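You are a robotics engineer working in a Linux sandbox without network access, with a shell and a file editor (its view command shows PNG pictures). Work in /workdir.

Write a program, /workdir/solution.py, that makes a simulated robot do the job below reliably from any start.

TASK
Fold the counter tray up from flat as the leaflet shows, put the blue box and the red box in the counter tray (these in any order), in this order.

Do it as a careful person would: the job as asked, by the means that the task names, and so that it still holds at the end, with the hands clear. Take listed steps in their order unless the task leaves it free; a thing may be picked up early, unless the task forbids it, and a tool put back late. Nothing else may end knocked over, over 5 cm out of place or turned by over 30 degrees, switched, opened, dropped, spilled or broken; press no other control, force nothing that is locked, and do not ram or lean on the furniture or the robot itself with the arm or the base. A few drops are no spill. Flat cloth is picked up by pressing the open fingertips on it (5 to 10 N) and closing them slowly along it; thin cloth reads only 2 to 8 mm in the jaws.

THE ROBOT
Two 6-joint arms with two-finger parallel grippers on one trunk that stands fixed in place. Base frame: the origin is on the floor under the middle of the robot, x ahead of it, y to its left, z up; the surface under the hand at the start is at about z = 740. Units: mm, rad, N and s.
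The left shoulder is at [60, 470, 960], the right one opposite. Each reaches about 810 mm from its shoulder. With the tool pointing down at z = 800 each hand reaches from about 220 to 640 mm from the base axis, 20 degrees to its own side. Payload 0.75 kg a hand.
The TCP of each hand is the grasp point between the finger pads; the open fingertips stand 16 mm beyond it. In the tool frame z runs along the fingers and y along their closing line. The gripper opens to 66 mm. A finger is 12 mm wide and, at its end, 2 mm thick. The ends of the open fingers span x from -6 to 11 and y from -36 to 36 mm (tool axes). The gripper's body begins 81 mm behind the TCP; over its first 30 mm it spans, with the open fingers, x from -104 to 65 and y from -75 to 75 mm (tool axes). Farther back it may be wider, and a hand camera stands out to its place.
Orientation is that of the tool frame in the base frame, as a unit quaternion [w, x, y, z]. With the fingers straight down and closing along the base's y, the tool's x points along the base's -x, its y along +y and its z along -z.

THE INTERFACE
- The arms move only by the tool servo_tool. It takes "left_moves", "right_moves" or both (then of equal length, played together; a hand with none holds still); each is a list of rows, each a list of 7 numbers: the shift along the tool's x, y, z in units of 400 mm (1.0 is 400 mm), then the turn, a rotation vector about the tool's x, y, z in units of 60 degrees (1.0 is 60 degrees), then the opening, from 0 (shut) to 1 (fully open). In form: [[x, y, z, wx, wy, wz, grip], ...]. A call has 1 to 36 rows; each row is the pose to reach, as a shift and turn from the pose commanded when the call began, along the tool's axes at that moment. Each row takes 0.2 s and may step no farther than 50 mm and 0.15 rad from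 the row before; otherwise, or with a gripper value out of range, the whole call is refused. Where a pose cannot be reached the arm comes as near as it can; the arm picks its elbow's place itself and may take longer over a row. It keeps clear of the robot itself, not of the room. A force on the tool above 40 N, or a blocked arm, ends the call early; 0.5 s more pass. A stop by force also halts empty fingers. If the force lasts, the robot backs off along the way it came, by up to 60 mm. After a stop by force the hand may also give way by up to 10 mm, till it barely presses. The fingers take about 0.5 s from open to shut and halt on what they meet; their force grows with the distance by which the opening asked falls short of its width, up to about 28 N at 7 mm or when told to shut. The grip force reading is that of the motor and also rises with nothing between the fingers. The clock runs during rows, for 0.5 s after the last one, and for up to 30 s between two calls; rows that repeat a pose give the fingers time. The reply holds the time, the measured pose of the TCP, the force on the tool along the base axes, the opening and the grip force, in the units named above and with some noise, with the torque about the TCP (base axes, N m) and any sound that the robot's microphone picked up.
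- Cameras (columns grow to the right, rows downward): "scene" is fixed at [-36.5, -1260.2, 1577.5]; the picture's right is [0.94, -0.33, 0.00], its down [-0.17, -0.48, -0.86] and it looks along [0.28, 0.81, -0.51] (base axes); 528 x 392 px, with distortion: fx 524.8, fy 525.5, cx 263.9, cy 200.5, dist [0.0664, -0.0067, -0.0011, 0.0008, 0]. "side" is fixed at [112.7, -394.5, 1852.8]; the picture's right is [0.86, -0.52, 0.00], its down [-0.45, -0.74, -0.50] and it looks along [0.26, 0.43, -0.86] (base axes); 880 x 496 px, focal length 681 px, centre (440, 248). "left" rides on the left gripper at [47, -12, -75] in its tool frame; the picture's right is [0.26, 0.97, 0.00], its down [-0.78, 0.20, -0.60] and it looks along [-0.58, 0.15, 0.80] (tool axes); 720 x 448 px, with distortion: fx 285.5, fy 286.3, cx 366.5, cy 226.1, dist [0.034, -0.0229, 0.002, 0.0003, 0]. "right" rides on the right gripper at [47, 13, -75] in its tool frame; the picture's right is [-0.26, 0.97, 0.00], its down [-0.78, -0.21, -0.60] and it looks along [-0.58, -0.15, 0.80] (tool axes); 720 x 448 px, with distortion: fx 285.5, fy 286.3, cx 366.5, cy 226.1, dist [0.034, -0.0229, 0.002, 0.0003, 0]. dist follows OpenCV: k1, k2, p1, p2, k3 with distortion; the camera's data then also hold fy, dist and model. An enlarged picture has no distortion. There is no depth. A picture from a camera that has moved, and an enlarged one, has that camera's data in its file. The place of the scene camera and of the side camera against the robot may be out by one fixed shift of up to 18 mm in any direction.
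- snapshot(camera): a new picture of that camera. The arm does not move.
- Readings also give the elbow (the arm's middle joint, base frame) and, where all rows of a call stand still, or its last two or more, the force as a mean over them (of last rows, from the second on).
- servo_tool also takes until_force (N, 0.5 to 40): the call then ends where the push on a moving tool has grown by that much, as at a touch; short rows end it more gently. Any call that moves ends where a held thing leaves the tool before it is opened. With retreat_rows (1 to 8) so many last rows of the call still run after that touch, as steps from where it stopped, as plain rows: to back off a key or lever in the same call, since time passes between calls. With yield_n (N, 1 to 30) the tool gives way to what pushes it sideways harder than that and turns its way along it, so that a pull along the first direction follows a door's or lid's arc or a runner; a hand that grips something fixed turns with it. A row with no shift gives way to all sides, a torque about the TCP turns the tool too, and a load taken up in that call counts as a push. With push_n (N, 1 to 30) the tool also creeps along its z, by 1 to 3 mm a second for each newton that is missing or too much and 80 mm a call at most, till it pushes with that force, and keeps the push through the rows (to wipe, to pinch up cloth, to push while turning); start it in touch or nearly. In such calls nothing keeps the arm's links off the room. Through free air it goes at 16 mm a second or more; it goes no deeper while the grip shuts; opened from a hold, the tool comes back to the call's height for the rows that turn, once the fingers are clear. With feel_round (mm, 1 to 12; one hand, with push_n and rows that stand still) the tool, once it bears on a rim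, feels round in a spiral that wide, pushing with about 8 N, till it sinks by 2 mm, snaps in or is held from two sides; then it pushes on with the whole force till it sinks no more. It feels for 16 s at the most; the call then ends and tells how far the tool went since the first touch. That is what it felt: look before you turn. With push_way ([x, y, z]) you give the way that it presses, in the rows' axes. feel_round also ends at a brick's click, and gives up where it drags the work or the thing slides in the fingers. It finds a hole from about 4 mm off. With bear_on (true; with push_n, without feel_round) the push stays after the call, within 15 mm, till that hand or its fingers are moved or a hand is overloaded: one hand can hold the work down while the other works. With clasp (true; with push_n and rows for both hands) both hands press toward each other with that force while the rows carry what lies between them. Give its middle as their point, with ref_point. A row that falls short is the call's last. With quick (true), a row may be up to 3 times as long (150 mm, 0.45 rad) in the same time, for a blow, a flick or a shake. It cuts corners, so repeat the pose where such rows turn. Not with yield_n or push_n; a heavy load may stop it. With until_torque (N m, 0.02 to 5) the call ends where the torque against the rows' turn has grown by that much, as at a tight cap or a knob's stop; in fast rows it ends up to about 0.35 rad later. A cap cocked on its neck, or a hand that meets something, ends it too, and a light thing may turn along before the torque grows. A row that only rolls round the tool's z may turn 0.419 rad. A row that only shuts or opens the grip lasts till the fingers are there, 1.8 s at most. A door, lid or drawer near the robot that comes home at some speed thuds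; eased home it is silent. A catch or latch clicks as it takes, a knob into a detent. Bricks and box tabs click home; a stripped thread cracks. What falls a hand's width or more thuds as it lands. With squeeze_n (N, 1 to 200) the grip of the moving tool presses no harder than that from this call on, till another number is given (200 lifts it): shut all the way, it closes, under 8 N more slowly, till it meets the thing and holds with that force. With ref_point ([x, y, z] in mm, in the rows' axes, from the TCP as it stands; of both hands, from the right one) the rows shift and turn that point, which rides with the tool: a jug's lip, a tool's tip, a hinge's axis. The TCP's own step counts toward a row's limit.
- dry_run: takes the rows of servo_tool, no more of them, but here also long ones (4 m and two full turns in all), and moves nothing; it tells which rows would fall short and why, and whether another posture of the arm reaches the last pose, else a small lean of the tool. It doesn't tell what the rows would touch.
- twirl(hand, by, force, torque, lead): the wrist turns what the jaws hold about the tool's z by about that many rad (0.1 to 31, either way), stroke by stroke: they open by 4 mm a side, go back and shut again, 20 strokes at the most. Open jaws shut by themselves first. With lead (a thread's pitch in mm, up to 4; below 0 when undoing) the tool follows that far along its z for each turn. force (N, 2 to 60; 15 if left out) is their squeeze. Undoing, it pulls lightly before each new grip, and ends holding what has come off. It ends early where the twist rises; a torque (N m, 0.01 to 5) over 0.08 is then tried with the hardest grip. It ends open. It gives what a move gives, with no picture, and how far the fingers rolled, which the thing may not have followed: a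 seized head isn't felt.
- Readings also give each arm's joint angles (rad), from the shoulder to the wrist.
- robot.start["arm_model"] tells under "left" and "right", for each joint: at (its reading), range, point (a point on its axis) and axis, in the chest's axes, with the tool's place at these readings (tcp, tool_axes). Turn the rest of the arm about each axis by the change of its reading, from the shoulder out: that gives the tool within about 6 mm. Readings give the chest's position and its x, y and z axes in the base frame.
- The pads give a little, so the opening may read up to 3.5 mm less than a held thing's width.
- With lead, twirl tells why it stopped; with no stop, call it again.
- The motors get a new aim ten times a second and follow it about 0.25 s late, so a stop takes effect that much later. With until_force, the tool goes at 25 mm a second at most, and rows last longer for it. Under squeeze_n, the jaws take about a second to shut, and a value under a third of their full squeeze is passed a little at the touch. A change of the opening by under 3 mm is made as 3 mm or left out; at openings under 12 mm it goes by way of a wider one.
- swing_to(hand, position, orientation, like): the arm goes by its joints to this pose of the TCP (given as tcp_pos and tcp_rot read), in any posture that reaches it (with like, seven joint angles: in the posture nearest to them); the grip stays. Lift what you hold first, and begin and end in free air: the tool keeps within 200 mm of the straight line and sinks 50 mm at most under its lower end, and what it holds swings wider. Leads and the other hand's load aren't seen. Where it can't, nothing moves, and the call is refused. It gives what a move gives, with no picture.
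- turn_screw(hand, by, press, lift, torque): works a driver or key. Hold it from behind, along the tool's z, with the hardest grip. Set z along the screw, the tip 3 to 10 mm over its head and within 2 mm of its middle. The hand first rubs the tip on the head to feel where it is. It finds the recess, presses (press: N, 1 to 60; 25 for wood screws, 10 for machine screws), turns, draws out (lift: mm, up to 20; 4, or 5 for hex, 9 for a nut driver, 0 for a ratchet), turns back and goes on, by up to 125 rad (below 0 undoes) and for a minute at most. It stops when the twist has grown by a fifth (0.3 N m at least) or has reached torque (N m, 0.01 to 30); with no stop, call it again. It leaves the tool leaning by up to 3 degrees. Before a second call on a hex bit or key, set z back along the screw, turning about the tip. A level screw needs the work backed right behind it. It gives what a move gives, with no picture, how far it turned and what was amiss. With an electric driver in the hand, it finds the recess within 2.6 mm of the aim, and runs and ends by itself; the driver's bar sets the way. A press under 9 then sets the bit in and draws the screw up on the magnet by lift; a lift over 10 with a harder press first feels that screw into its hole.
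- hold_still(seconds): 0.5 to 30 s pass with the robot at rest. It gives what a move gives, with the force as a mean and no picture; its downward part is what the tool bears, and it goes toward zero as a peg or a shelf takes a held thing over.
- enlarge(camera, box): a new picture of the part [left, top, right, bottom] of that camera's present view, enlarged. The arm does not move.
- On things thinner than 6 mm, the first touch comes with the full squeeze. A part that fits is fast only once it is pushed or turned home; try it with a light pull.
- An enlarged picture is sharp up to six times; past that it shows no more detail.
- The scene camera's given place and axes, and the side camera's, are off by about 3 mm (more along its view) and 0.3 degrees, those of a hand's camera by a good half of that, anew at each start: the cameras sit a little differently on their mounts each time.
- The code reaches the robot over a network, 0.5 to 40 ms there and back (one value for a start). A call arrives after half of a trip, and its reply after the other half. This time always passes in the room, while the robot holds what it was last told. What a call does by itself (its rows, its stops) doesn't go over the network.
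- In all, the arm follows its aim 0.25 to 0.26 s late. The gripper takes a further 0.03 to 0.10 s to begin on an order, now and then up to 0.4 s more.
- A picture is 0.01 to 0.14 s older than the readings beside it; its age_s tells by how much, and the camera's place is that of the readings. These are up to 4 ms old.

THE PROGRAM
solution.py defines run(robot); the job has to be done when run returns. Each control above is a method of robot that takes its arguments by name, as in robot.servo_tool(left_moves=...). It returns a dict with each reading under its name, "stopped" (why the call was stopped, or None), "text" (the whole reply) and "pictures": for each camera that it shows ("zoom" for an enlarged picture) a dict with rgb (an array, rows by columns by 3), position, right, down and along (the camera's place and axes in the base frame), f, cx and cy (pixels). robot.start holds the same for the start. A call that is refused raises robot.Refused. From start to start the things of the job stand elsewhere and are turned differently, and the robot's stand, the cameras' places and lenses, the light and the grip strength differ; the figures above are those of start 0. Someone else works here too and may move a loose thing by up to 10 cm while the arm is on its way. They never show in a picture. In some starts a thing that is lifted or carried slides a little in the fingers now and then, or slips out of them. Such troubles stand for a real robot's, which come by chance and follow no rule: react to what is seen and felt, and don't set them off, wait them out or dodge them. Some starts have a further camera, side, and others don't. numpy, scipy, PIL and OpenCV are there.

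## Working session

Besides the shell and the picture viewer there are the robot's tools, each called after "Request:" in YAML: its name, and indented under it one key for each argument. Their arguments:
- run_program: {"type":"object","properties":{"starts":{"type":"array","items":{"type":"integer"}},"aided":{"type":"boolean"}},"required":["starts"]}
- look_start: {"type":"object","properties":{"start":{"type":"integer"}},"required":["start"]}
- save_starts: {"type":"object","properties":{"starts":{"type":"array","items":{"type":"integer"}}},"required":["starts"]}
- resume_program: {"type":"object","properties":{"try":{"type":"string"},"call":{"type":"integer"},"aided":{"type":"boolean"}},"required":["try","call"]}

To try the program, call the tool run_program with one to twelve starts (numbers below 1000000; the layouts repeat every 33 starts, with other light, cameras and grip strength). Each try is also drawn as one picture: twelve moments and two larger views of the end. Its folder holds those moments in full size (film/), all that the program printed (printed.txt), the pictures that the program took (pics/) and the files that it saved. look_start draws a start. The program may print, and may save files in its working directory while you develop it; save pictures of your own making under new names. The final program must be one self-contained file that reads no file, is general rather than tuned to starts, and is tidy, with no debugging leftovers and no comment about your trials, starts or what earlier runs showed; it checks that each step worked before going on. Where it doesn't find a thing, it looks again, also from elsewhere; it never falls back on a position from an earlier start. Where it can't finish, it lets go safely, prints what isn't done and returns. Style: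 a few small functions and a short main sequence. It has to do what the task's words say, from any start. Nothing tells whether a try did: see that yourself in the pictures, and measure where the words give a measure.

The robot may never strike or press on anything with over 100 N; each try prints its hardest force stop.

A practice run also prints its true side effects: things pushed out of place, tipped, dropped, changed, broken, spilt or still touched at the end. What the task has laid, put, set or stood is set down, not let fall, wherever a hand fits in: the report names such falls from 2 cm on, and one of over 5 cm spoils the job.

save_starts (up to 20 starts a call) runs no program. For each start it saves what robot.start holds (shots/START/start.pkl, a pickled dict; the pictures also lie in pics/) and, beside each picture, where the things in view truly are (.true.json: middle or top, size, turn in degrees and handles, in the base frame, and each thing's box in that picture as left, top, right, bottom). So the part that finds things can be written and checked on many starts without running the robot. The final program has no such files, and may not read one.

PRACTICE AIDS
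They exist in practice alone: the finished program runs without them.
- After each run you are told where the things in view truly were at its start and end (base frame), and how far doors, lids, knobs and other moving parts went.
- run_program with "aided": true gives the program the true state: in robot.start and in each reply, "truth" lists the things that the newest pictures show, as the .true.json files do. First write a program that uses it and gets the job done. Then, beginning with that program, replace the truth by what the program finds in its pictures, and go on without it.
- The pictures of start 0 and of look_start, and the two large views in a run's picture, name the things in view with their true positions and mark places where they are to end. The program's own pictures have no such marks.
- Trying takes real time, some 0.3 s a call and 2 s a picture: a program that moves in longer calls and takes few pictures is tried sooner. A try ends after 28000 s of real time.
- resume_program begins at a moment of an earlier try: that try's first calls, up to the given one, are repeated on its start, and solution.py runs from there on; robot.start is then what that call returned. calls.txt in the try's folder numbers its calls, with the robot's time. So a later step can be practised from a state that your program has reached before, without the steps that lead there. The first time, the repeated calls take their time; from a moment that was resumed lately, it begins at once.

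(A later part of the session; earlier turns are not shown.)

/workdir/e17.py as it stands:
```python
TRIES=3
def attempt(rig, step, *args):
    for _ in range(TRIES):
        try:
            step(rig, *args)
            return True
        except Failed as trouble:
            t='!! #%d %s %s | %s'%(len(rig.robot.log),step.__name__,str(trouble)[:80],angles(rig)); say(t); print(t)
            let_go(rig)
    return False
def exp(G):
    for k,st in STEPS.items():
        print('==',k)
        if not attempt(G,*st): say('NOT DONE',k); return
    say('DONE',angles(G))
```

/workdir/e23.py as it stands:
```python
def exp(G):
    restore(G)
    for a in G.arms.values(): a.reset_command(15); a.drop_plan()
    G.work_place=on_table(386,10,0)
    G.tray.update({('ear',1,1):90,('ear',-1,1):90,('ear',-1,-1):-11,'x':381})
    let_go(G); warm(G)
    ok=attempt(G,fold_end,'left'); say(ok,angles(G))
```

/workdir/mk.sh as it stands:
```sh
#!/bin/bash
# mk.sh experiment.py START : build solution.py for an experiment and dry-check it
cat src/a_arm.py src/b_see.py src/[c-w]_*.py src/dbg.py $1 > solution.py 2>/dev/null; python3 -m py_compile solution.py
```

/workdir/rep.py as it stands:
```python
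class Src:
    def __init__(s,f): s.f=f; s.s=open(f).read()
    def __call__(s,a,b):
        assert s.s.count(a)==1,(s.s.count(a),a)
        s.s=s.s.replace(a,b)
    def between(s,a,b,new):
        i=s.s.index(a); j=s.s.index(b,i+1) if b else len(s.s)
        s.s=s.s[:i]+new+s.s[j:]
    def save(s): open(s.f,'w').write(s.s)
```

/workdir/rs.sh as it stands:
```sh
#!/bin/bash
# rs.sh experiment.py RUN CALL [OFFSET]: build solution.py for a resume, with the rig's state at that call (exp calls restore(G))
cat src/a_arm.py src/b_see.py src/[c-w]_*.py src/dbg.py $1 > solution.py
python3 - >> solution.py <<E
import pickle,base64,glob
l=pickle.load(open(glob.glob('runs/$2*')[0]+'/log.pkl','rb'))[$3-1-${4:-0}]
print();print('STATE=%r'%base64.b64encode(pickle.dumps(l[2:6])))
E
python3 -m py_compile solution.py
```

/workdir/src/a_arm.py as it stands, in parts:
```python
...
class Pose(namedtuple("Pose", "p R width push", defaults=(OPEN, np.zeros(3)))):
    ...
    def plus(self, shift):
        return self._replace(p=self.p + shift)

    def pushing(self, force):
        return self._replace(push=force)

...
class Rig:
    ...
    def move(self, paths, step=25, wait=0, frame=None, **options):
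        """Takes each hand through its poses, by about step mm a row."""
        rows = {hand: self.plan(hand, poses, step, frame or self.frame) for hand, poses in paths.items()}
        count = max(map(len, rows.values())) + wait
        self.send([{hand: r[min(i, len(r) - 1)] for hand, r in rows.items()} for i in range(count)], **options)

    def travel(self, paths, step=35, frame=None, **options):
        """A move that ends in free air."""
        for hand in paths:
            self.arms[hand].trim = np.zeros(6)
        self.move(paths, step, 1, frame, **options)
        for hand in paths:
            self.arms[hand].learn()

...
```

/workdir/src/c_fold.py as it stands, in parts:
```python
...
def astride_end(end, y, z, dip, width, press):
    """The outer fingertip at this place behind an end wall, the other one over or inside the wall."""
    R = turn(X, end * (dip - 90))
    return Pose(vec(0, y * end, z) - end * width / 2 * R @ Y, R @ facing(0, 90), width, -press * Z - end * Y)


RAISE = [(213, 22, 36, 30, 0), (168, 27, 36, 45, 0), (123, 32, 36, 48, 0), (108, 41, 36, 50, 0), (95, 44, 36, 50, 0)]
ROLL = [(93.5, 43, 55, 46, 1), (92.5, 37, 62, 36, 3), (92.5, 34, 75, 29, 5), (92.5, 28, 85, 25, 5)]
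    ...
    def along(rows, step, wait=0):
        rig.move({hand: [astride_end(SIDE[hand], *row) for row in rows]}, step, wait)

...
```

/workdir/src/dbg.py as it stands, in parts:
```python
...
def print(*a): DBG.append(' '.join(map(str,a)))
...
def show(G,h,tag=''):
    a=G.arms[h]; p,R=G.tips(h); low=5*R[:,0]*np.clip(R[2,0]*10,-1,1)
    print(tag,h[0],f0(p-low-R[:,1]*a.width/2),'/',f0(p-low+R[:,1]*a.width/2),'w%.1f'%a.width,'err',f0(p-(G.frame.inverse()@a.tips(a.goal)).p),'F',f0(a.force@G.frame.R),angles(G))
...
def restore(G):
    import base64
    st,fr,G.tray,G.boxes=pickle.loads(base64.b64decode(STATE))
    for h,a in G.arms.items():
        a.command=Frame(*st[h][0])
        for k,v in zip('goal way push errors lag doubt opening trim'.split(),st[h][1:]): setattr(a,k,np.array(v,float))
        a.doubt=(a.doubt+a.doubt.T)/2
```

```bash
cd /workdir && d=$(ls -td runs/* | head -1); grep -v "^rock" $d/dbg.txt | cut -c1-150
```

```text
#8 m0.003  7.4 2.4 0.6 to+-8 in++8
#13 m0.004  7.4 1.8 0.7 to+-7 in++8
est 1 40 11
holding g21 r 66,-42,32 / 64,-42,32 w2.0 err 1,-1,-2 F 0,-1,13 N85 F91 L[91,92|8,46,2] R[-12,-1|0,1,1] @-7,-2,2 3 t0
scooped l 26,94,70 / 26,135,18 w65.8 err 1,5,-6 F 0,5,-7 N85 F91 L[91,92|26,46,2] R[-12,-1|0,1,1] @-7,-2,2 4 t0
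broken l 1,142,6 / 1,157,14 w16.7 err 1,2,0 F -7,12,5 N85 F90 L[91,92|4,88,8] R[-12,-1|0,1,1] @-9,-3,1 5 t0
#24 m0.005  8.3 2.7 0.8 wa++2 to+-8 in++12
est 9 40
roll l 5,54,63 / 4,79,59 w25.7 err 6,-14,32 F -9,11,29 N85 F91 L[91,92|90,80,6] R[-12,-1|0,1,1] @-3,-11,1 6 t0
the inner wall doesn't go down
#33 m0.003  7.1 1.9 -0.2 to+-9 in++8
#41 m0.004  6.9 0.8 -0.0 to+-7 in++6
#46 m0.002  7.2 -0.0 -0.0 to+-7 in++7
est 40 41 9
holding g21 r 64,-41,35 / 62,-41,35 w2.0 err 0,0,0 F -1,-3,17 N85 F90 L[91,92|39,48,2] R[-12,-1|0,1,1] @-8,-2,2 1 t0
roll l -2,67,28 / -2,91,26 w24.5 err -2,-1,-2 F -6,6,5 N86 F90 L[90,91|89,98,56] R[-12,-1|0,1,1] @-8,-2,1 1 t0
   >> heard: click, click
#60 m0.005  7.5 1.6 0.0 wa++2 to+-30 in+-39
pressed l -21,85,59 / 19,85,59 w40.0 err -1,0,-2 F 2,-4,27 N88 F90 L[90,90|90,91,88] R[-12,-1|1,1,1] @-7,-1,2 1 t0
```

```bash
cd /workdir && python3 - <<'E'
from rep import Src
s=Src('src/c_fold.py')
s('RAISE = [(213, 22, 36, 30, 0), (168, 27, 36, 45, 0), (123, 32, 36, 48, 0), (108, 41, 36, 50, 0), (95, 44, 36, 50, 0)]',
'''RAISE = [(213, 16, 36, 28, 0), (168, 17, 36, 52, 0), (140, 20, 36, 54, 0),
         (123, 31, 36, 50, 0), (108, 41, 36, 50, 0), (95, 44, 36, 50, 0)]''')
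s('along((RAISE + ROLL)[:1:-1], 15)','along((RAISE + ROLL)[:2:-1], 15)')
s('((2, 50), (30, 45))','((2, 50), (38, 45))')
s.save()
E
cat > e24.py <<'E'
def exp(G):
    restore(G); hand='left'
    start = astride_end(1, *RAISE[0]).pushing(0 * Z)
    G.travel({hand: [start.plus(80 * Z), start]}, 25); show(G,hand,'start')
    for row in RAISE[1:]+ROLL:
        G.move({hand:[astride_end(1,*row)]},7); show(G,hand,str(row[:2]))
E
./rs.sh e24.py 072 196 172; sed -n 194,198p runs/072*/calls.txt
```

```text
194 426.9 s servo_tool
195 430.2 s servo_tool
196 430.2 s snapshot
197 436.0 s servo_tool
198 444.4 s servo_tool
```

Request:
resume_program:
  try: "072_start26408"
  call: 196
  aided: true

```text
start 26408: the program ran to its end; ended at 455 s after 10 calls; force stops 0; side effects: tray front is still touched; tray right inner is still touched; picture: runs/073_start26408/film.png
truly, at the start (base frame, mm): counter tray middle [462.0, 147.0, 741.0], turned 83.0 degrees; blue box middle [542.0, 441.0, 761.0], turned 130.0 degrees; counter tray inside top [458.0, 147.0, 743.0], turned 83.0 degrees; red box middle [352.0, -191.0, 761.0], turned -32.0 degrees; counter tray right back ear middle [386.0, 273.0, 741.0], turned to 0.0 degrees (shut 90.0, open 0.0); counter tray left back ear middle [356.0, 43.0, 741.0], turned to 0.0 degrees (shut 90.0, open 0.0); counter tray right wall top middle [481.0, 298.0, 741.0], turned to 0.0 degrees (shut 90.0, open 0.0); counter tray right inner wall middle [485.0, 329.0, 741.0], turned to 0.0 degrees (shut 90.0, open 0.0); counter tray right outer wall middle [477.0, 266.0, 741.0], turned to 0.0 degrees (shut 90.0, open 0.0); counter tray back wall middle [370.0, 158.0, 741.0], turned to 0.0 degrees (shut 90.0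, open 0.0); counter tray left inner wall middle [439.0, -36.0, 741.0], turned to 0.0 degrees (shut 90.0, open 0.0); counter tray left wall top middle [443.0, -4.0, 741.0], turned to 0.0 degrees (shut 90.0, open 0.0); counter tray left outer wall middle [447.0, 28.0, 741.0], turned to 0.0 degrees (shut 90.0, open 0.0); counter tray right front ear middle [568.0, 250.0, 741.0], turned to 0.0 degrees (shut 90.0, open 0.0); counter tray front wall middle [554.0, 135.0, 741.0], turned to 0.0 degrees (shut 90.0, open 0.0); counter tray left front ear middle [538.0, 20.0, 741.0], turned to 0.0 degrees (shut 90.0, open 0.0)
truly, at the end (base frame, mm): counter tray middle [368.0, 1.0, 741.0], turned 94.0 degrees; blue box middle [542.0, 441.0, 761.0], turned 130.0 degrees; counter tray inside top [364.0, 1.0, 743.0], turned 94.0 degrees; red box middle [540.0, -248.0, 761.0], turned 25.0 degrees; counter tray right outer wall middle [362.0, 92.0, 771.0], turned to 88.9 degrees (shut 90.0, open 0.0); counter tray right wall top middle [362.0, 89.0, 799.0], turned to 98.3 degrees (shut 90.0, open 0.0); counter tray right inner wall middle [363.0, 74.0, 773.0], turned to 57.5 degrees (shut 90.0, open 0.0); counter tray right front ear middle [397.0, 91.0, 769.0], turned to 89.5 degrees (shut 90.0, open 0.0); counter tray right back ear middle [325.0, 86.0, 771.0], turned to 89.6 degrees (shut 90.0, open 0.0); counter tray front wall middle [432.0, 6.0, 771.0], turned to 90.5 degrees (shut 90.0, open 0.0); counter tray left front ear middle [441.0, -110.0, 769.0], turned to -0.7 degrees (shut 90.0, open 0.0); counter tray back wall middle [303.0, -4.0, 771.0], turned to 87.2 degrees (shut 90.0, open 0.0); counter tray left outer wall middle [377.0, -119.0, 742.0], turned to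 0.2 degrees (shut 90.0, open 0.0); counter tray left wall top middle [380.0, -151.0, 742.0], turned to 0.7 degrees (shut 90.0, open 0.0); counter tray left back ear middle [306.0, -119.0, 769.0], turned to -11.6 degrees (shut 90.0, open 0.0); counter tray left inner wall middle [382.0, -183.0, 743.0], turned to 0.8 degrees (shut 90.0, open 0.0)
truly, parts that move: counter tray right back ear turns from 90 (shut) to 0 (open) degrees: 0 at the start, 0 to 93.2 on the way, 89.6 at the end; counter tray left back ear turns from 90 (shut) to 0 (open) degrees: 0 at the start, -11.6 to 0 on the way, -11.6 at the end; counter tray right wall top turns from 90 (shut) to 0 (open) degrees: 0 at the start, 0 to 98.5 on the way, 98.3 at the end; counter tray right inner wall turns from 90 (shut) to 0 (open) degrees: 0 at the start, 0 to 57.5 on the way, 57.5 at the end; counter tray right outer wall turns from 90 (shut) to 0 (open) degrees: 0 at the start, 0 to 88.9 on the way, 88.9 at the end; counter tray back wall turns from 90 (shut) to 0 (open) degrees: 0 at the start, 0 to 87.2 on the way, 87.2 at the end; counter tray left inner wall turns from 90 (shut) to 0 (open) degrees: 0 at the start, 0 to 1.3 on the way, 0.8 at the end; counter tray left wall top turns from 90 (shut) to 0 (open) degrees: 0 at the start, 0 to 1.3 on the way, 0.7 at the end
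```

```bash
cd /workdir && d=$(ls -td runs/* | head -1); grep -v "^rock" $d/dbg.txt | cut -c1-150
```

```text
start l 0,196,39 / 0,212,17 w27.4 err 0,-1,0 F -5,1,5 N85 F90 L[91,92|9,48,2] R[-12,-1|0,1,1] @-9,-3,2 4 t0
(168, 17) l 2,137,59 / 2,168,17 w52.0 err 2,0,0 F -1,3,-4 N85 F90 L[91,92|23,72,5] R[-12,-1|0,1,1] @-9,-3,2 4 t0
(140, 20) l 3,109,65 / 3,141,20 w54.7 err 3,1,1 F -4,6,4 N85 F90 L[91,92|33,91,8] R[-12,-1|0,1,1] @-9,-3,2 4 t0
(123, 31) l 1,95,70 / 1,125,30 w49.6 err 1,2,-2 F -2,4,-5 N85 F90 L[91,92|40,93,9] R[-12,-1|0,1,1] @-9,-3,2 4 t0
(108, 41) l 2,81,80 / 2,110,40 w49.5 err 2,2,-1 F 0,4,-6 N85 F90 L[91,92|62,75,6] R[-12,-1|0,1,1] @-9,-3,2 4 t0
(95, 44) l 2,67,84 / 2,96,45 w49.1 err 2,1,0 F -6,7,4 N85 F90 L[91,92|81,56,3] R[-12,-1|0,1,1] @-9,-3,2 4 t0
(93.5, 43) l 1,55,70 / 2,93,44 w46.1 err 2,0,1 F -4,4,0 N85 F90 L[91,92|84,75,5] R[-12,-1|0,1,1] @-9,-3,2 4 t0
(92.5, 37) l 1,59,57 / 1,92,39 w37.2 err 1,-1,3 F -5,8,7 N85 F90 L[93,92|84,90,12] R[-12,-1|0,1,1] @-9,-3,1 4 t0
(92.5, 34) l 1,62,42 / 1,92,34 w30.3 err 1,-2,0 F -3,5,5 N87 F90 L[90,90|88,98,36] R[-12,-1|0,1,1] @-9,-3,1 4 t0
(92.5, 28) l -1,66,28 / -1,92,26 w25.3 err -1,-1,-2 F -3,2,3 N87 F90 L[90,90|89,98,58] R[-12,-1|0,1,1] @-9,-3,1 4 t0
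```

```bash
cd /workdir && tail -1 runs/068_start26408/calls.txt && ./rs.sh e23.py 069_start26408 150
```

```text
316 680.1 s snapshot
```

Request:
resume_program:
  try: "068_start26408"
  call: 316
  aided: true

```text
start 26408: the program ran to its end; ended at 920 s after 106 calls; force stops 0; side effects: none; picture: runs/074_start26408/film.png
truly, at the start (base frame, mm): counter tray middle [462.0, 147.0, 741.0], turned 83.0 degrees; blue box middle [542.0, 441.0, 761.0], turned 130.0 degrees; counter tray inside top [458.0, 147.0, 743.0], turned 83.0 degrees; red box middle [352.0, -191.0, 761.0], turned -32.0 degrees; counter tray right back ear middle [386.0, 273.0, 741.0], turned to 0.0 degrees (shut 90.0, open 0.0); counter tray left back ear middle [356.0, 43.0, 741.0], turned to 0.0 degrees (shut 90.0, open 0.0); counter tray right wall top middle [481.0, 298.0, 741.0], turned to 0.0 degrees (shut 90.0, open 0.0); counter tray right inner wall middle [485.0, 329.0, 741.0], turned to 0.0 degrees (shut 90.0, open 0.0); counter tray right outer wall middle [477.0, 266.0, 741.0], turned to 0.0 degrees (shut 90.0, open 0.0); counter tray back wall middle [370.0, 158.0, 741.0], turned to 0.0 degrees (shut 90.0, open 0.0); counter tray left inner wall middle [439.0, -36.0, 741.0], turned to 0.0 degrees (shut 90.0, open 0.0); counter tray left wall top middle [443.0, -4.0, 741.0], turned to 0.0 degrees (shut 90.0, open 0.0); counter tray left outer wall middle [447.0, 28.0, 741.0], turned to 0.0 degrees (shut 90.0, open 0.0); counter tray right front ear middle [568.0, 250.0, 741.0], turned to 0.0 degrees (shut 90.0, open 0.0); counter tray front wall middle [554.0, 135.0, 741.0], turned to 0.0 degrees (shut 90.0, open 0.0); counter tray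 left front ear middle [538.0, 20.0, 741.0], turned to 0.0 degrees (shut 90.0, open 0.0)
truly, at the end (base frame, mm): counter tray middle [376.0, 10.0, 741.0], turned 91.0 degrees; blue box middle [542.0, 441.0, 761.0], turned 130.0 degrees; counter tray inside top [372.0, 10.0, 743.0], turned 91.0 degrees; red box middle [540.0, -248.0, 761.0], turned 25.0 degrees; counter tray right wall top middle [374.0, 97.0, 799.0], turned to 92.1 degrees (shut 90.0, open 0.0); counter tray right inner wall middle [374.0, 94.0, 771.0], turned to 87.2 degrees (shut 90.0, open 0.0); counter tray right outer wall middle [374.0, 101.0, 771.0], turned to 89.5 degrees (shut 90.0, open 0.0); counter tray right back ear middle [338.0, 97.0, 770.0], turned to 89.5 degrees (shut 90.0, open 0.0); counter tray right front ear middle [410.0, 98.0, 769.0], turned to 89.6 degrees (shut 90.0, open 0.0); counter tray front wall middle [440.0, 11.0, 771.0], turned to 90.3 degrees (shut 90.0, open 0.0); counter tray back wall middle [311.0, 9.0, 771.0], turned to 88.0 degrees (shut 90.0, open 0.0); counter tray left front ear middle [442.0, -105.0, 769.0], turned to -0.7 degrees (shut 90.0, open 0.0); counter tray left back ear middle [307.0, -107.0, 769.0], turned to -11.6 degrees (shut 90.0, open 0.0); counter tray left inner wall middle [379.0, -174.0, 743.0], turned to 0.3 degrees (shut 90.0, open 0.0); counter tray left wall top middle [379.0, -143.0, 742.0], turned to 0.0 degrees (shut 90.0, open 0.0); counter tray left outer wall middle [378.0, -110.0, 742.0], turned to 0.6 degrees (shut 90.0, open 0.0)
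truly, parts that move: counter tray right back ear turns from 90 (shut) to 0 (open) degrees: 0 at the start, 0 to 90.9 on the way, 89.5 at the end; counter tray left back ear turns from 90 (shut) to 0 (open) degrees: 0 at the start, -11.6 to 0 on the way, -11.6 at the end; counter tray right wall top turns from 90 (shut) to 0 (open) degrees: 0 at the start, 0 to 139.9 on the way, 92.1 at the end; counter tray right inner wall turns from 90 (shut) to 0 (open) degrees: 0 at the start, 0 to 102.7 on the way, 87.2 at the end; counter tray right outer wall turns from 90 (shut) to 0 (open) degrees: 0 at the start, 0 to 90.4 on the way, 89.5 at the end; counter tray back wall turns from 90 (shut) to 0 (open) degrees: 0 at the start, 0 to 88 on the way, 88 at the end; counter tray left inner wall turns from 90 (shut) to 0 (open) degrees: 0 at the start, 0 to 1.3 on the way, 0.3 at the end; counter tray left wall top turns from 90 (shut) to 0 (open) degrees: 0 at the start, 0 to 1.3 on the way, 0 at the end
True N88 F90 L[90,90|90,92,87] R[-12,-1|1,0,0] @-8,0,1 1 t0
```

```bash
cd /workdir && d=$(ls -td runs/* | head -1); grep -v "^rock" $d/dbg.txt | cut -c1-150; ./mk.sh e17.py; python3 -c "print([33*k+l for k,l in zip(range(1500,9000,113),(1,17,12,29,10,8))])"
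```

```text
#7 m0.006  7.6 1.5 0.3 wa++2 ea+++7 to+-42 in++43 ea-++6
#12 m0.004  8.2 -1.2 0.3 ea+++7 to+-42 in++41 ea-++6
est 4 39 43
holding g21 r 67,-43,37 / 65,-43,37 w2.0 err 3,-3,2 F -8,-10,17 N86 F90 L[84,85|7,121,6] R[-12,-1|0,0,0] @-6,-5,2 2 t0
scooped l 26,88,77 / 26,129,26 w66.0 err 1,3,-4 F 0,4,-7 N86 F90 L[84,85|34,100,4] R[-12,-1|0,0,0] @-6,-5,2 2 t0
broken l 1,141,8 / 1,155,16 w15.6 err 1,0,2 F -7,11,4 N86 F89 L[84,86|0,135,6] R[-12,-1|0,0,0] @-7,-5,2 2 t0
#23 m0.003  7.6 -1.6 0.2 to+-43 in++44
est 15 40
roll l 7,59,62 / 6,84,59 w25.3 err 8,-8,31 F -10,16,31 N86 F92 L[89,90|87,82,9] R[-12,-1|0,0,0] @0,-9,1 4 t0
the inner wall doesn't go down
#32 m0.004  7.5 1.3 0.5 to+-9 in++9
#40 m0.003  7.1 1.0 -0.3 to+-5 in++6
#45 m0.002  7.7 0.1 0.7 in++6
est 40 79 9
holding g20 r 64,-42,35 / 62,-42,35 w2.0 err 0,-2,0 F 0,-3,16 N86 F89 L[89,90|41,84,2] R[-12,-1|0,0,0] @-9,0,2 1 t0
   >> stopped in row 29 (left hand): the held thing left the tool; the commanded pose is now the measured one
roll l -1,67,28 / -1,92,25 w25.3 err -1,-1,-3 F -2,1,0 N86 F90 L[90,90|90,99,53] R[-12,-1|1,0,0] @-8,0,2 1 t0
#72 m0.004  8.5 1.6 -0.2 wa++2 to++16 in++38
pressed l -19,85,59 / 20,85,59 w39.4 err 1,0,-2 F -2,0,26 N86 F86 L[89,89|82,98,2] R[-12,-1|1,0,0] @-9,-2,2 1 t0
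the tabs didn't click home
#82 m0.004  7.8 0.9 0.2 wa++2
#87 m0.002  7.6 0.7 0.3
est 52 89 19
holding g22 r 66,-41,37 / 64,-41,37 w2.0 err 1,-1,2 F 3,1,16 N86 F90 L[88,88|52,84,22] R[-12,-1|1,0,0] @-7,-3,2 1 t0
roll l -1,68,26 / -1,93,23 w25.3 err -1,0,-5 F -7,7,3 N86 F90 L[90,90|89,98,60] R[-12,-1|1,0,0] @-7,-3,2 1 t0
   >> heard: click, click
#101 m0.004  8.1 1.6 -0.2 to++9 in+-8
pressed l -19,84,60 / 21,84,60 w40.0 err 1,-1,-1 F 6,-6,31 N88 F90 L[90,90|90,92,88] R[-12,-1|1,0,0] @-8,-1,2 1 t0
[49501, 53246, 56970, 60716, 64426, 68153]
```

```bash
cd /workdir && ./mk.sh e17.py && tail -5 solution.py
```

```text
def exp(G):
    for k,st in STEPS.items():
        print('==',k)
        if not attempt(G,*st): say('NOT DONE',k); return
    say('DONE',angles(G))
```

Request:
run_program:
  starts: [49501,53246,56970,60716,64426,68153]
  aided: true

```text
start 49501: the program ran to its end; ended at 596 s after 290 calls; force stops 0; side effects: none; picture: runs/075_start49501/film.png
truly, at the start (base frame, mm): counter tray middle [350.0, 149.0, 741.0], turned 149.0 degrees; blue box middle [322.0, 463.0, 761.0], turned -70.0 degrees; counter tray inside top [348.0, 146.0, 743.0], turned 149.0 degrees; red box middle [533.0, -144.0, 761.0], turned 95.0 degrees; long anchor bolt middle [413.0, -570.0, 798.0], turned -90.0 degrees; long anchor bolt middle [357.0, -570.0, 798.0], turned -90.0 degrees; long anchor bolt middle [469.0, -570.0, 798.0], turned -90.0 degrees; long anchor bolt middle [301.0, -570.0, 798.0], turned -90.0 degrees; long slit sleeve middle [413.0, -510.0, 786.0], turned -55.0 degrees; long slit sleeve middle [357.0, -510.0, 786.0], turned -115.0 degrees; long slit sleeve middle [469.0, -510.0, 786.0], turned -90.0 degrees; drilled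 bolt holder middle [385.0, -540.0, 757.0], turned -90.0 degrees; long slit sleeve middle [301.0, -510.0, 786.0], turned -80.0 degrees; counter tray right front ear middle [299.0, 288.0, 741.0], turned to 0.0 degrees (shut 90.0, open 0.0); counter tray front wall middle [398.0, 229.0, 741.0], turned to 0.0 degrees (shut 90.0, open 0.0); counter tray right outer wall middle [247.0, 212.0, 741.0], turned to 0.0 degrees (shut 90.0, open 0.0)
truly, at the end (base frame, mm): counter tray middle [397.0, 17.0, 741.0], turned 93.0 degrees; blue box middle [394.0, 53.0, 764.0], turned 3.0 degrees; counter tray inside top [393.0, 16.0, 743.0], turned 93.0 degrees; red box middle [399.0, -20.0, 764.0], turned 2.0 degrees; counter tray left wall top middle [402.0, -71.0, 799.0], turned to 90.8 degrees (shut 90.0, open 0.0); counter tray right wall top middle [392.0, 104.0, 799.0], turned to 90.8 degrees (shut 90.0, open 0.0); counter tray left outer wall middle [402.0, -74.0, 771.0], turned to 89.5 degrees (shut 90.0, open 0.0); counter tray right outer wall middle [392.0, 108.0, 771.0], turned to 89.5 degrees (shut 90.0, open 0.0); counter tray left inner wall middle [402.0, -67.0, 771.0], turned to 88.5 degrees (shut 90.0, open 0.0); counter tray right inner wall middle [392.0, 100.0, 771.0], turned to 88.5 degrees (shut 90.0, open 0.0); counter tray left back ear middle [367.0, -73.0, 769.0], turned to 89.6 degrees (shut 90.0, open 0.0); counter tray right front ear middle [427.0, 106.0, 769.0], turned to 89.6 degrees (shut 90.0, open 0.0); counter tray left front ear middle [437.0, -69.0, 769.0], turned to 89.6 degrees (shut 90.0, open 0.0); counter tray right back ear middle [357.0, 102.0, 769.0], turned to 89.6 degrees (shut 90.0, open 0.0); counter tray back wall middle [333.0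, 13.0, 771.0], turned to 90.4 degrees (shut 90.0, open 0.0); counter tray front wall middle [461.0, 20.0, 771.0], turned to 90.7 degrees (shut 90.0, open 0.0)
truly, parts that move: counter tray right front ear turns from 90 (shut) to 0 (open) degrees: 0 at the start, -24.9 to 172 on the way, 89.6 at the end; counter tray front wall turns from 90 (shut) to 0 (open) degrees: 0 at the start, 0 to 145.2 on the way, 90.7 at the end; counter tray right outer wall turns from 90 (shut) to 0 (open) degrees: 0 at the start, 0 to 90.4 on the way, 89.5 at the end; counter tray right wall top turns from 90 (shut) to 0 (open) degrees: 0 at the start, 0 to 99.4 on the way, 90.8 at the end; counter tray right inner wall turns from 90 (shut) to 0 (open) degrees: 0 at the start, 0 to 110.2 on the way, 88.5 at the end; counter tray right back ear turns from 90 (shut) to 0 (open) degrees: 0 at the start, -28.3 to 172 on the way, 89.6 at the end; counter tray back wall turns from 90 (shut) to 0 (open) degrees: 0 at the start, 0 to 147 on the way, 90.4 at the end; counter tray left front ear turns from 90 (shut) to 0 (open) degrees: 0 at the start, -24.9 to 172 on the way, 89.6 at the end
DONE N90 F91 L[90,90|90,91,88] R[90,90|90,91,88] @1,1,1 3 t0

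start 53246: the program ran to its end; ended at 585 s after 284 calls; force stops 0; side effects: none; picture: runs/075_start53246/film.png
truly, at the start (base frame, mm): counter tray middle [329.0, 141.0, 741.0], turned 83.0 degrees; blue box middle [258.0, 401.0, 761.0], turned 125.0 degrees; counter tray inside top [325.0, 141.0, 743.0], turned 83.0 degrees; red box middle [280.0, -125.0, 761.0], turned 102.0 degrees; counter tray left wall top middle [310.0, -11.0, 741.0], turned to 0.0 degrees (shut 90.0, open 0.0); counter tray left inner wall middle [306.0, -42.0, 741.0], turned to 0.0 degrees (shut 90.0, open 0.0); counter tray left outer wall middle [314.0, 21.0, 741.0], turned to 0.0 degrees (shut 90.0, open 0.0); counter tray left back ear middle [223.0, 37.0, 741.0], turned to 0.0 degrees (shut 90.0, open 0.0); counter tray right inner wall middle [352.0, 323.0, 741.0], turned to 0.0 degrees (shut 90.0, open 0.0); counter tray left front ear middle [405.0, 14.0, 741.0], turned to 0.0 degrees (shut 90.0, open 0.0); counter tray right wall top middle [348.0, 292.0, 741.0], turned to 0.0 degrees (shut 90.0, open 0.0); counter tray back wall middle [236.0, 152.0, 741.0], turned to 0.0 degrees (shut 90.0, open 0.0); counter tray right outer wall middle [344.0, 260.0, 741.0], turned to 0.0 degrees (shut 90.0, open 0.0); counter tray front wall middle [421.0, 129.0, 741.0], turned to 0.0 degrees (shut 90.0, open 0.0); counter tray right back ear middle [252.0, 267.0, 741.0], turned to 0.0 degrees (shut 90.0, open 0.0); counter tray right front ear middle [434.0, 244.0, 741.0], turned to 0.0 degrees (shut 90.0, open 0.0)
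truly, at the end (base frame, mm): counter tray middle [389.0, 18.0, 741.0], turned 88.0 degrees; blue box middle [391.0, 56.0, 764.0], turned 178.0 degrees; counter tray inside top [385.0, 19.0, 743.0], turned 88.0 degrees; red box middle [387.0, -18.0, 764.0], turned -2.0 degrees; counter tray left wall top middle [386.0, -69.0, 799.0], turned to 91.2 degrees (shut 90.0, open 0.0); counter tray right wall top middle [391.0, 106.0, 799.0], turned to 91.0 degrees (shut 90.0, open 0.0); counter tray left outer wall middle [385.0, -73.0, 771.0], turned to 89.5 degrees (shut 90.0, open 0.0); counter tray right outer wall middle [392.0, 109.0, 771.0], turned to 89.5 degrees (shut 90.0, open 0.0); counter tray left inner wall middle [386.0, -65.0, 771.0], turned to 88.1 degrees (shut 90.0, open 0.0); counter tray right inner wall middle [391.0, 102.0, 771.0], turned to 88.3 degrees (shut 90.0, open 0.0); counter tray left front ear middle [421.0, -70.0, 769.0], turned to 89.6 degrees (shut 90.0, open 0.0); counter tray right back ear middle [356.0, 107.0, 769.0], turned to 89.6 degrees (shut 90.0, open 0.0); counter tray left back ear middle [350.0, -68.0, 769.0], turned to 89.6 degrees (shut 90.0, open 0.0); counter tray right front ear middle [427.0, 105.0, 769.0], turned to 89.6 degrees (shut 90.0, open 0.0); counter tray front wall middle [452.0, 16.0, 771.0], turned to 90.6 degrees (shut 90.0, open 0.0); counter tray back wall middle [325.0, 21.0, 771.0], turned to 90.0 degrees (shut 90.0, open 0.0)
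truly, parts that move: counter tray left wall top turns from 90 (shut) to 0 (open) degrees: 0 at the start, 0 to 99.1 on the way, 91.2 at the end; counter tray left inner wall turns from 90 (shut) to 0 (open) degrees: 0 at the start, 0 to 109.4 on the way, 88.1 at the end; counter tray left outer wall turns from 90 (shut) to 0 (open) degrees: 0 at the start, 0 to 90.4 on the way, 89.5 at the end; counter tray left back ear turns from 90 (shut) to 0 (open) degrees: 0 at the start, -25.9 to 172 on the way, 89.6 at the end; counter tray right inner wall turns from 90 (shut) to 0 (open) degrees: 0 at the start, 0 to 109.3 on the way, 88.3 at the end; counter tray left front ear turns from 90 (shut) to 0 (open) degrees: 0 at the start, -20.5 to 172 on the way, 89.6 at the end; counter tray right wall top turns from 90 (shut) to 0 (open) degrees: 0 at the start, 0 to 99.5 on the way, 91 at the end; counter tray back wall turns from 90 (shut) to 0 (open) degrees: 0 at the start, 0 to 145.5 on the way, 90 at the end
DONE N90 F91 L[90,90|90,91,88] R[90,90|90,91,88] @0,1,1 -2 t0

start 56970: the program ran to its end; ended at 626 s after 302 calls; force stops 0; side effects: none; picture: runs/075_start56970/film.png
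truly, at the start (base frame, mm): counter tray middle [418.0, 82.0, 741.0], turned -136.0 degrees; blue box middle [425.0, 295.0, 761.0], turned -10.0 degrees; counter tray inside top [420.0, 79.0, 743.0], turned -136.0 degrees; red box middle [369.0, -266.0, 761.0], turned -115.0 degrees; counter tray right inner wall middle [284.0, -45.0, 741.0], turned to 0.0 degrees (shut 90.0, open 0.0); counter tray right wall top middle [307.0, -23.0, 741.0], turned to 0.0 degrees (shut 90.0, open 0.0); counter tray right outer wall middle [331.0, 0.0, 741.0], turned to 0.0 degrees (shut 90.0, open 0.0); counter tray right back ear middle [397.0, -64.0, 741.0], turned to 0.0 degrees (shut 90.0, open 0.0); counter tray front wall middle [353.0, 150.0, 741.0], turned to 0.0 degrees (shut 90.0, open 0.0); counter tray left front ear middle [438.0, 229.0, 741.0], turned to 0.0 degrees (shut 90.0, open 0.0); counter tray right front ear middle [270.0, 69.0, 741.0], turned to 0.0 degrees (shut 90.0, open 0.0); counter tray left outer wall middle [505.0, 165.0, 741.0], turned to 0.0 degrees (shut 90.0, open 0.0); counter tray left wall top middle [528.0, 187.0, 741.0], turned to 0.0 degrees (shut 90.0, open 0.0); counter tray back wall middle [482.0, 15.0, 741.0], turned to 0.0 degrees (shut 90.0, open 0.0); counter tray left inner wall middle [551.0, 209.0, 741.0], turned to 0.0 degrees (shut 90.0, open 0.0); counter tray left back ear middle [565.0, 96.0, 741.0], turned to 0.0 degrees (shut 90.0, open 0.0)
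truly, at the end (base frame, mm): counter tray middle [375.0, 14.0, 741.0], turned -92.0 degrees; blue box middle [378.0, 48.0, 764.0], turned -1.0 degrees; counter tray inside top [379.0, 14.0, 743.0], turned -92.0 degrees; red box middle [375.0, -20.0, 764.0], turned 178.0 degrees; counter tray right wall top middle [372.0, -73.0, 799.0], turned to 92.1 degrees (shut 90.0, open 0.0); counter tray left wall top middle [378.0, 102.0, 799.0], turned to 91.5 degrees (shut 90.0, open 0.0); counter tray right outer wall middle [372.0, -77.0, 771.0], turned to 89.5 degrees (shut 90.0, open 0.0); counter tray left outer wall middle [378.0, 105.0, 771.0], turned to 89.5 degrees (shut 90.0, open 0.0); counter tray right inner wall middle [373.0, -70.0, 771.0], turned to 87.2 degrees (shut 90.0, open 0.0); counter tray right back ear middle [408.0, -74.0, 769.0], turned to 89.6 degrees (shut 90.0, open 0.0); counter tray left inner wall middle [378.0, 98.0, 771.0], turned to 87.8 degrees (shut 90.0, open 0.0); counter tray right front ear middle [337.0, -72.0, 769.0], turned to 89.6 degrees (shut 90.0, open 0.0); counter tray left front ear middle [342.0, 103.0, 769.0], turned to 89.6 degrees (shut 90.0, open 0.0); counter tray left back ear middle [413.0, 101.0, 769.0], turned to 89.7 degrees (shut 90.0, open 0.0); counter tray back wall middle [439.0, 12.0, 771.0], turned to 90.3 degrees (shut 90.0, open 0.0); counter tray front wall middle [311.0, 16.0, 771.0], turned to 90.3 degrees (shut 90.0, open 0.0)
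truly, parts that move: counter tray right inner wall turns from 90 (shut) to 0 (open) degrees: 0 at the start, 0 to 109.4 on the way, 87.2 at the end; counter tray right wall top turns from 90 (shut) to 0 (open) degrees: 0 at the start, 0 to 98.4 on the way, 92.1 at the end; counter tray right outer wall turns from 90 (shut) to 0 (open) degrees: 0 at the start, 0 to 90.4 on the way, 89.5 at the end; counter tray right back ear turns from 90 (shut) to 0 (open) degrees: 0 at the start, -13.1 to 172 on the way, 89.6 at the end; counter tray front wall turns from 90 (shut) to 0 (open) degrees: 0 at the start, 0 to 147.9 on the way, 90.3 at the end; counter tray left front ear turns from 90 (shut) to 0 (open) degrees: 0 at the start, -32.7 to 172 on the way, 89.6 at the end; counter tray right front ear turns from 90 (shut) to 0 (open) degrees: 0 at the start, -32.7 to 172 on the way, 89.6 at the end; counter tray left outer wall turns from 90 (shut) to 0 (open) degrees: 0 at the start, 0 to 90.4 on the way, 89.5 at the end
DONE N90 F90 L[90,90|90,92,88] R[90,90|90,92,87] @-4,-1,1 -2 t0

start 60716: the program ran to its end; ended at 628 s after 313 calls; force stops 0; side effects: none; picture: runs/075_start60716/film.png
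truly, at the start (base frame, mm): counter tray middle [397.0, 146.0, 741.0], turned -24.0 degrees; blue box middle [581.0, 460.0, 761.0], turned -42.0 degrees; counter tray inside top [399.0, 150.0, 743.0], turned -24.0 degrees; red box middle [394.0, -184.0, 761.0], turned 132.0 degrees; counter tray left back ear middle [329.0, 278.0, 741.0], turned to 0.0 degrees (shut 90.0, open 0.0); counter tray back wall middle [436.0, 231.0, 741.0], turned to 0.0 degrees (shut 90.0, open 0.0); counter tray front wall middle [359.0, 61.0, 741.0], turned to 0.0 degrees (shut 90.0, open 0.0); counter tray left front ear middle [254.0, 110.0, 741.0], turned to 0.0 degrees (shut 90.0, open 0.0); counter tray left outer wall middle [288.0, 196.0, 741.0], turned to 0.0 degrees (shut 90.0, open 0.0); counter tray right front ear middle [465.0, 15.0, 741.0], turned to 0.0 degrees (shut 90.0, open 0.0); counter tray left wall top middle [258.0, 209.0, 741.0], turned to 0.0 degrees (shut 90.0, open 0.0); counter tray left inner wall middle [229.0, 222.0, 741.0], turned to 0.0 degrees (shut 90.0, open 0.0); counter tray right back ear middle [541.0, 182.0, 741.0], turned to 0.0 degrees (shut 90.0, open 0.0); counter tray right outer wall middle [506.0, 97.0, 741.0], turned to 0.0 degrees (shut 90.0, open 0.0); counter tray right wall top middle [536.0, 83.0, 741.0], turned to 0.0 degrees (shut 90.0, open 0.0); counter tray right inner wall middle [565.0, 70.0, 741.0], turned to 0.0 degrees (shut 90.0, open 0.0)
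truly, at the end (base frame, mm): counter tray middle [399.0, 11.0, 741.0], turned -86.0 degrees; blue box middle [398.0, 46.0, 764.0], turned 4.0 degrees; counter tray inside top [403.0, 11.0, 743.0], turned -86.0 degrees; red box middle [402.0, -26.0, 764.0], turned -177.0 degrees; counter tray left wall top middle [393.0, 98.0, 799.0], turned to 91.6 degrees (shut 90.0, open 0.0); counter tray right wall top middle [405.0, -77.0, 799.0], turned to 90.9 degrees (shut 90.0, open 0.0); counter tray left outer wall middle [393.0, 102.0, 771.0], turned to 89.5 degrees (shut 90.0, open 0.0); counter tray right outer wall middle [405.0, -80.0, 771.0], turned to 89.5 degrees (shut 90.0, open 0.0); counter tray left inner wall middle [393.0, 95.0, 771.0], turned to 87.7 degrees (shut 90.0, open 0.0); counter tray right inner wall middle [405.0, -73.0, 771.0], turned to 88.4 degrees (shut 90.0, open 0.0); counter tray left back ear middle [428.0, 101.0, 769.0], turned to 89.6 degrees (shut 90.0, open 0.0); counter tray right front ear middle [370.0, -79.0, 769.0], turned to 89.6 degrees (shut 90.0, open 0.0); counter tray left front ear middle [358.0, 96.0, 769.0], turned to 89.6 degrees (shut 90.0, open 0.0); counter tray right back ear middle [440.0, -74.0, 769.0], turned to 89.6 degrees (shut 90.0, open 0.0); counter tray front wall middle [335.0, 7.0, 771.0], turned to 90.3 degrees (shut 90.0, open 0.0); counter tray back wall middle [463.0, 15.0, 771.0], turned to 90.7 degrees (shut 90.0, open 0.0)
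truly, parts that move: counter tray left back ear turns from 90 (shut) to 0 (open) degrees: 0 at the start, -18.5 to 172 on the way, 89.6 at the end; counter tray back wall turns from 90 (shut) to 0 (open) degrees: 0 at the start, 0 to 142.9 on the way, 90.7 at the end; counter tray front wall turns from 90 (shut) to 0 (open) degrees: 0 at the start, 0 to 145.9 on the way, 90.3 at the end; counter tray left front ear turns from 90 (shut) to 0 (open) degrees: 0 at the start, -26.9 to 172 on the way, 89.6 at the end; counter tray left outer wall turns from 90 (shut) to 0 (open) degrees: 0 at the start, 0 to 90.4 on the way, 89.5 at the end; counter tray right front ear turns from 90 (shut) to 0 (open) degrees: 0 at the start, -26.9 to 172 on the way, 89.6 at the end; counter tray left wall top turns from 90 (shut) to 0 (open) degrees: 0 at the start, 0 to 99.1 on the way, 91.6 at the end; counter tray left inner wall turns from 90 (shut) to 0 (open) degrees: 0 at the start, 0 to 109.3 on the way, 87.7 at the end
!! #244 load the blue box has slipped out of the fingers | N90 F91 L[90,90|90,92,88] R[90,90|90,91,88] @7,-2,1 3 t0
DONE N90 F91 L[90,90|90,92,88] R[90,90|90,91,88] @8,-1,1 4 t0

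start 64426: the program ran to its end; ended at 603 s after 302 calls; force stops 0; side effects: none; picture: runs/075_start64426/film.png
truly, at the start (base frame, mm): counter tray middle [391.0, 109.0, 741.0], turned 137.0 degrees; blue box middle [294.0, 371.0, 761.0], turned -160.0 degrees; counter tray inside top [388.0, 106.0, 743.0], turned 137.0 degrees; red box middle [415.0, -224.0, 761.0], turned -150.0 degrees; counter tray left back ear middle [413.0, -37.0, 741.0], turned to 0.0 degrees (shut 90.0, open 0.0); counter tray back wall middle [327.0, 41.0, 741.0], turned to 0.0 degrees (shut 90.0, open 0.0); counter tray left outer wall middle [479.0, 28.0, 741.0], turned to 0.0 degrees (shut 90.0, open 0.0); counter tray left wall top middle [502.0, 6.0, 741.0], turned to 0.0 degrees (shut 90.0, open 0.0); counter tray left inner wall middle [526.0, -16.0, 741.0], turned to 0.0 degrees (shut 90.0, open 0.0); counter tray right front ear middle [368.0, 255.0, 741.0], turned to 0.0 degrees (shut 90.0, open 0.0); counter tray right back ear middle [243.0, 120.0, 741.0], turned to 0.0 degrees (shut 90.0, open 0.0); counter tray front wall middle [454.0, 178.0, 741.0], turned to 0.0 degrees (shut 90.0, open 0.0); counter tray left front ear middle [538.0, 98.0, 741.0], turned to 0.0 degrees (shut 90.0, open 0.0); counter tray right outer wall middle [302.0, 191.0, 741.0], turned to 0.0 degrees (shut 90.0, open 0.0); counter tray right wall top middle [279.0, 212.0, 741.0], turned to 0.0 degrees (shut 90.0, open 0.0); counter tray right inner wall middle [255.0, 234.0, 741.0], turned to 0.0 degrees (shut 90.0, open 0.0)
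truly, at the end (base frame, mm): counter tray middle [386.0, 15.0, 741.0], turned 89.0 degrees; blue box middle [382.0, 52.0, 764.0], turned -180.0 degrees; counter tray inside top [382.0, 15.0, 743.0], turned 89.0 degrees; red box middle [384.0, -18.0, 764.0], turned 179.0 degrees; counter tray left wall top middle [384.0, -73.0, 799.0], turned to 91.4 degrees (shut 90.0, open 0.0); counter tray right wall top middle [387.0, 103.0, 799.0], turned to 91.0 degrees (shut 90.0, open 0.0); counter tray left outer wall middle [384.0, -76.0, 771.0], turned to 89.5 degrees (shut 90.0, open 0.0); counter tray right outer wall middle [387.0, 106.0, 771.0], turned to 89.5 degrees (shut 90.0, open 0.0); counter tray left inner wall middle [384.0, -69.0, 771.0], turned to 87.9 degrees (shut 90.0, open 0.0); counter tray right inner wall middle [387.0, 99.0, 771.0], turned to 88.3 degrees (shut 90.0, open 0.0); counter tray left front ear middle [419.0, -73.0, 769.0], turned to 89.6 degrees (shut 90.0, open 0.0); counter tray left back ear middle [349.0, -72.0, 769.0], turned to 89.6 degrees (shut 90.0, open 0.0); counter tray right back ear middle [351.0, 103.0, 769.0], turned to 89.6 degrees (shut 90.0, open 0.0); counter tray right front ear middle [422.0, 102.0, 769.0], turned to 89.6 degrees (shut 90.0, open 0.0); counter tray front wall middle [449.0, 14.0, 771.0], turned to 90.7 degrees (shut 90.0, open 0.0); counter tray back wall middle [322.0, 16.0, 771.0], turned to 90.3 degrees (shut 90.0, open 0.0)
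truly, parts that move: counter tray left back ear turns from 90 (shut) to 0 (open) degrees: 0 at the start, -19.9 to 172 on the way, 89.6 at the end; counter tray back wall turns from 90 (shut) to 0 (open) degrees: 0 at the start, 0 to 143.4 on the way, 90.3 at the end; counter tray left outer wall turns from 90 (shut) to 0 (open) degrees: 0 at the start, 0 to 90.5 on the way, 89.5 at the end; counter tray left wall top turns from 90 (shut) to 0 (open) degrees: 0 at the start, 0 to 99.4 on the way, 91.4 at the end; counter tray left inner wall turns from 90 (shut) to 0 (open) degrees: 0 at the start, 0 to 101.7 on the way, 87.9 at the end; counter tray right front ear turns from 90 (shut) to 0 (open) degrees: 0 at the start, -20 to 172 on the way, 89.6 at the end; counter tray right back ear turns from 90 (shut) to 0 (open) degrees: 0 at the start, -19.9 to 172 on the way, 89.6 at the end; counter tray front wall turns from 90 (shut) to 0 (open) degrees: 0 at the start, 0 to 143.4 on the way, 90.7 at the end
DONE N90 F91 L[90,90|90,91,88] R[90,90|90,91,88] @-2,-3,1 -1 t0

start 68153: the program ran to its end; ended at 618 s after 295 calls; force stops 1, the hardest at 40 N; side effects: none; picture: runs/075_start68153/film.png
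truly, at the start (base frame, mm): counter tray middle [462.0, 147.0, 741.0], turned 83.0 degrees; blue box middle [542.0, 441.0, 761.0], turned 130.0 degrees; counter tray inside top [458.0, 147.0, 743.0], turned 83.0 degrees; red box middle [352.0, -191.0, 761.0], turned -32.0 degrees; counter tray right back ear middle [386.0, 273.0, 741.0], turned to 0.0 degrees (shut 90.0, open 0.0); counter tray right wall top middle [481.0, 298.0, 741.0], turned to 0.0 degrees (shut 90.0, open 0.0); counter tray right outer wall middle [477.0, 266.0, 741.0], turned to 0.0 degrees (shut 90.0, open 0.0); counter tray right inner wall middle [485.0, 329.0, 741.0], turned to 0.0 degrees (shut 90.0, open 0.0); counter tray back wall middle [370.0, 158.0, 741.0], turned to 0.0 degrees (shut 90.0, open 0.0); counter tray left back ear middle [356.0, 43.0, 741.0], turned to 0.0 degrees (shut 90.0, open 0.0); counter tray left inner wall middle [439.0, -36.0, 741.0], turned to 0.0 degrees (shut 90.0, open 0.0); counter tray left wall top middle [443.0, -4.0, 741.0], turned to 0.0 degrees (shut 90.0, open 0.0); counter tray left outer wall middle [447.0, 28.0, 741.0], turned to 0.0 degrees (shut 90.0, open 0.0); counter tray right front ear middle [568.0, 250.0, 741.0], turned to 0.0 degrees (shut 90.0, open 0.0); counter tray front wall middle [554.0, 135.0, 741.0], turned to 0.0 degrees (shut 90.0, open 0.0); counter tray left front ear middle [538.0, 20.0, 741.0], turned to 0.0 degrees (shut 90.0, open 0.0)
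truly, at the end (base frame, mm): counter tray middle [385.0, 14.0, 741.0], turned 94.0 degrees; blue box middle [386.0, 54.0, 764.0], turned -176.0 degrees; counter tray inside top [381.0, 14.0, 743.0], turned 94.0 degrees; red box middle [387.0, -21.0, 764.0], turned 3.0 degrees; counter tray right wall top middle [379.0, 102.0, 799.0], turned to 90.5 degrees (shut 90.0, open 0.0); counter tray left wall top middle [391.0, -73.0, 799.0], turned to 90.7 degrees (shut 90.0, open 0.0); counter tray right outer wall middle [378.0, 105.0, 771.0], turned to 89.5 degrees (shut 90.0, open 0.0); counter tray left outer wall middle [391.0, -77.0, 771.0], turned to 89.5 degrees (shut 90.0, open 0.0); counter tray right inner wall middle [379.0, 98.0, 771.0], turned to 88.8 degrees (shut 90.0, open 0.0); counter tray right front ear middle [414.0, 104.0, 769.0], turned to 89.6 degrees (shut 90.0, open 0.0); counter tray left inner wall middle [391.0, -70.0, 771.0], turned to 88.6 degrees (shut 90.0, open 0.0); counter tray left back ear middle [356.0, -76.0, 769.0], turned to 89.6 degrees (shut 90.0, open 0.0); counter tray right back ear middle [343.0, 99.0, 769.0], turned to 89.6 degrees (shut 90.0, open 0.0); counter tray left front ear middle [426.0, -71.0, 769.0], turned to 89.6 degrees (shut 90.0, open 0.0); counter tray front wall middle [448.0, 19.0, 771.0], turned to 90.7 degrees (shut 90.0, open 0.0); counter tray back wall middle [321.0, 9.0, 771.0], turned to 90.4 degrees (shut 90.0, open 0.0)
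truly, parts that move: counter tray right back ear turns from 90 (shut) to 0 (open) degrees: 0 at the start, -51.4 to 172 on the way, 89.6 at the end; counter tray right wall top turns from 90 (shut) to 0 (open) degrees: 0 at the start, 0 to 99.1 on the way, 90.5 at the end; counter tray right outer wall turns from 90 (shut) to 0 (open) degrees: 0 at the start, -0.1 to 90.4 on the way, 89.5 at the end; counter tray right inner wall turns from 90 (shut) to 0 (open) degrees: 0 at the start, 0 to 110.3 on the way, 88.8 at the end; counter tray back wall turns from 90 (shut) to 0 (open) degrees: 0 at the start, 0 to 152.6 on the way, 90.4 at the end; counter tray left back ear turns from 90 (shut) to 0 (open) degrees: 0 at the start, -51.4 to 172 on the way, 89.6 at the end; counter tray left inner wall turns from 90 (shut) to 0 (open) degrees: 0 at the start, -0.1 to 109.8 on the way, 88.6 at the end; counter tray left wall top turns from 90 (shut) to 0 (open) degrees: 0 at the start, -0.1 to 98.3 on the way, 90.7 at the end
!! #66 fold_long_walls stopped in row 11 (left hand): the force on the tool passed its limit at 40 N (t | N15 F1 L[0,0|0,0,0] R[0,1|1,0,0] @-5,1,7 -1 t5
DONE N90 F91 L[90,90|90,90,89] R[90,90|90,91,89] @-7,-3,1 4 t0
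```

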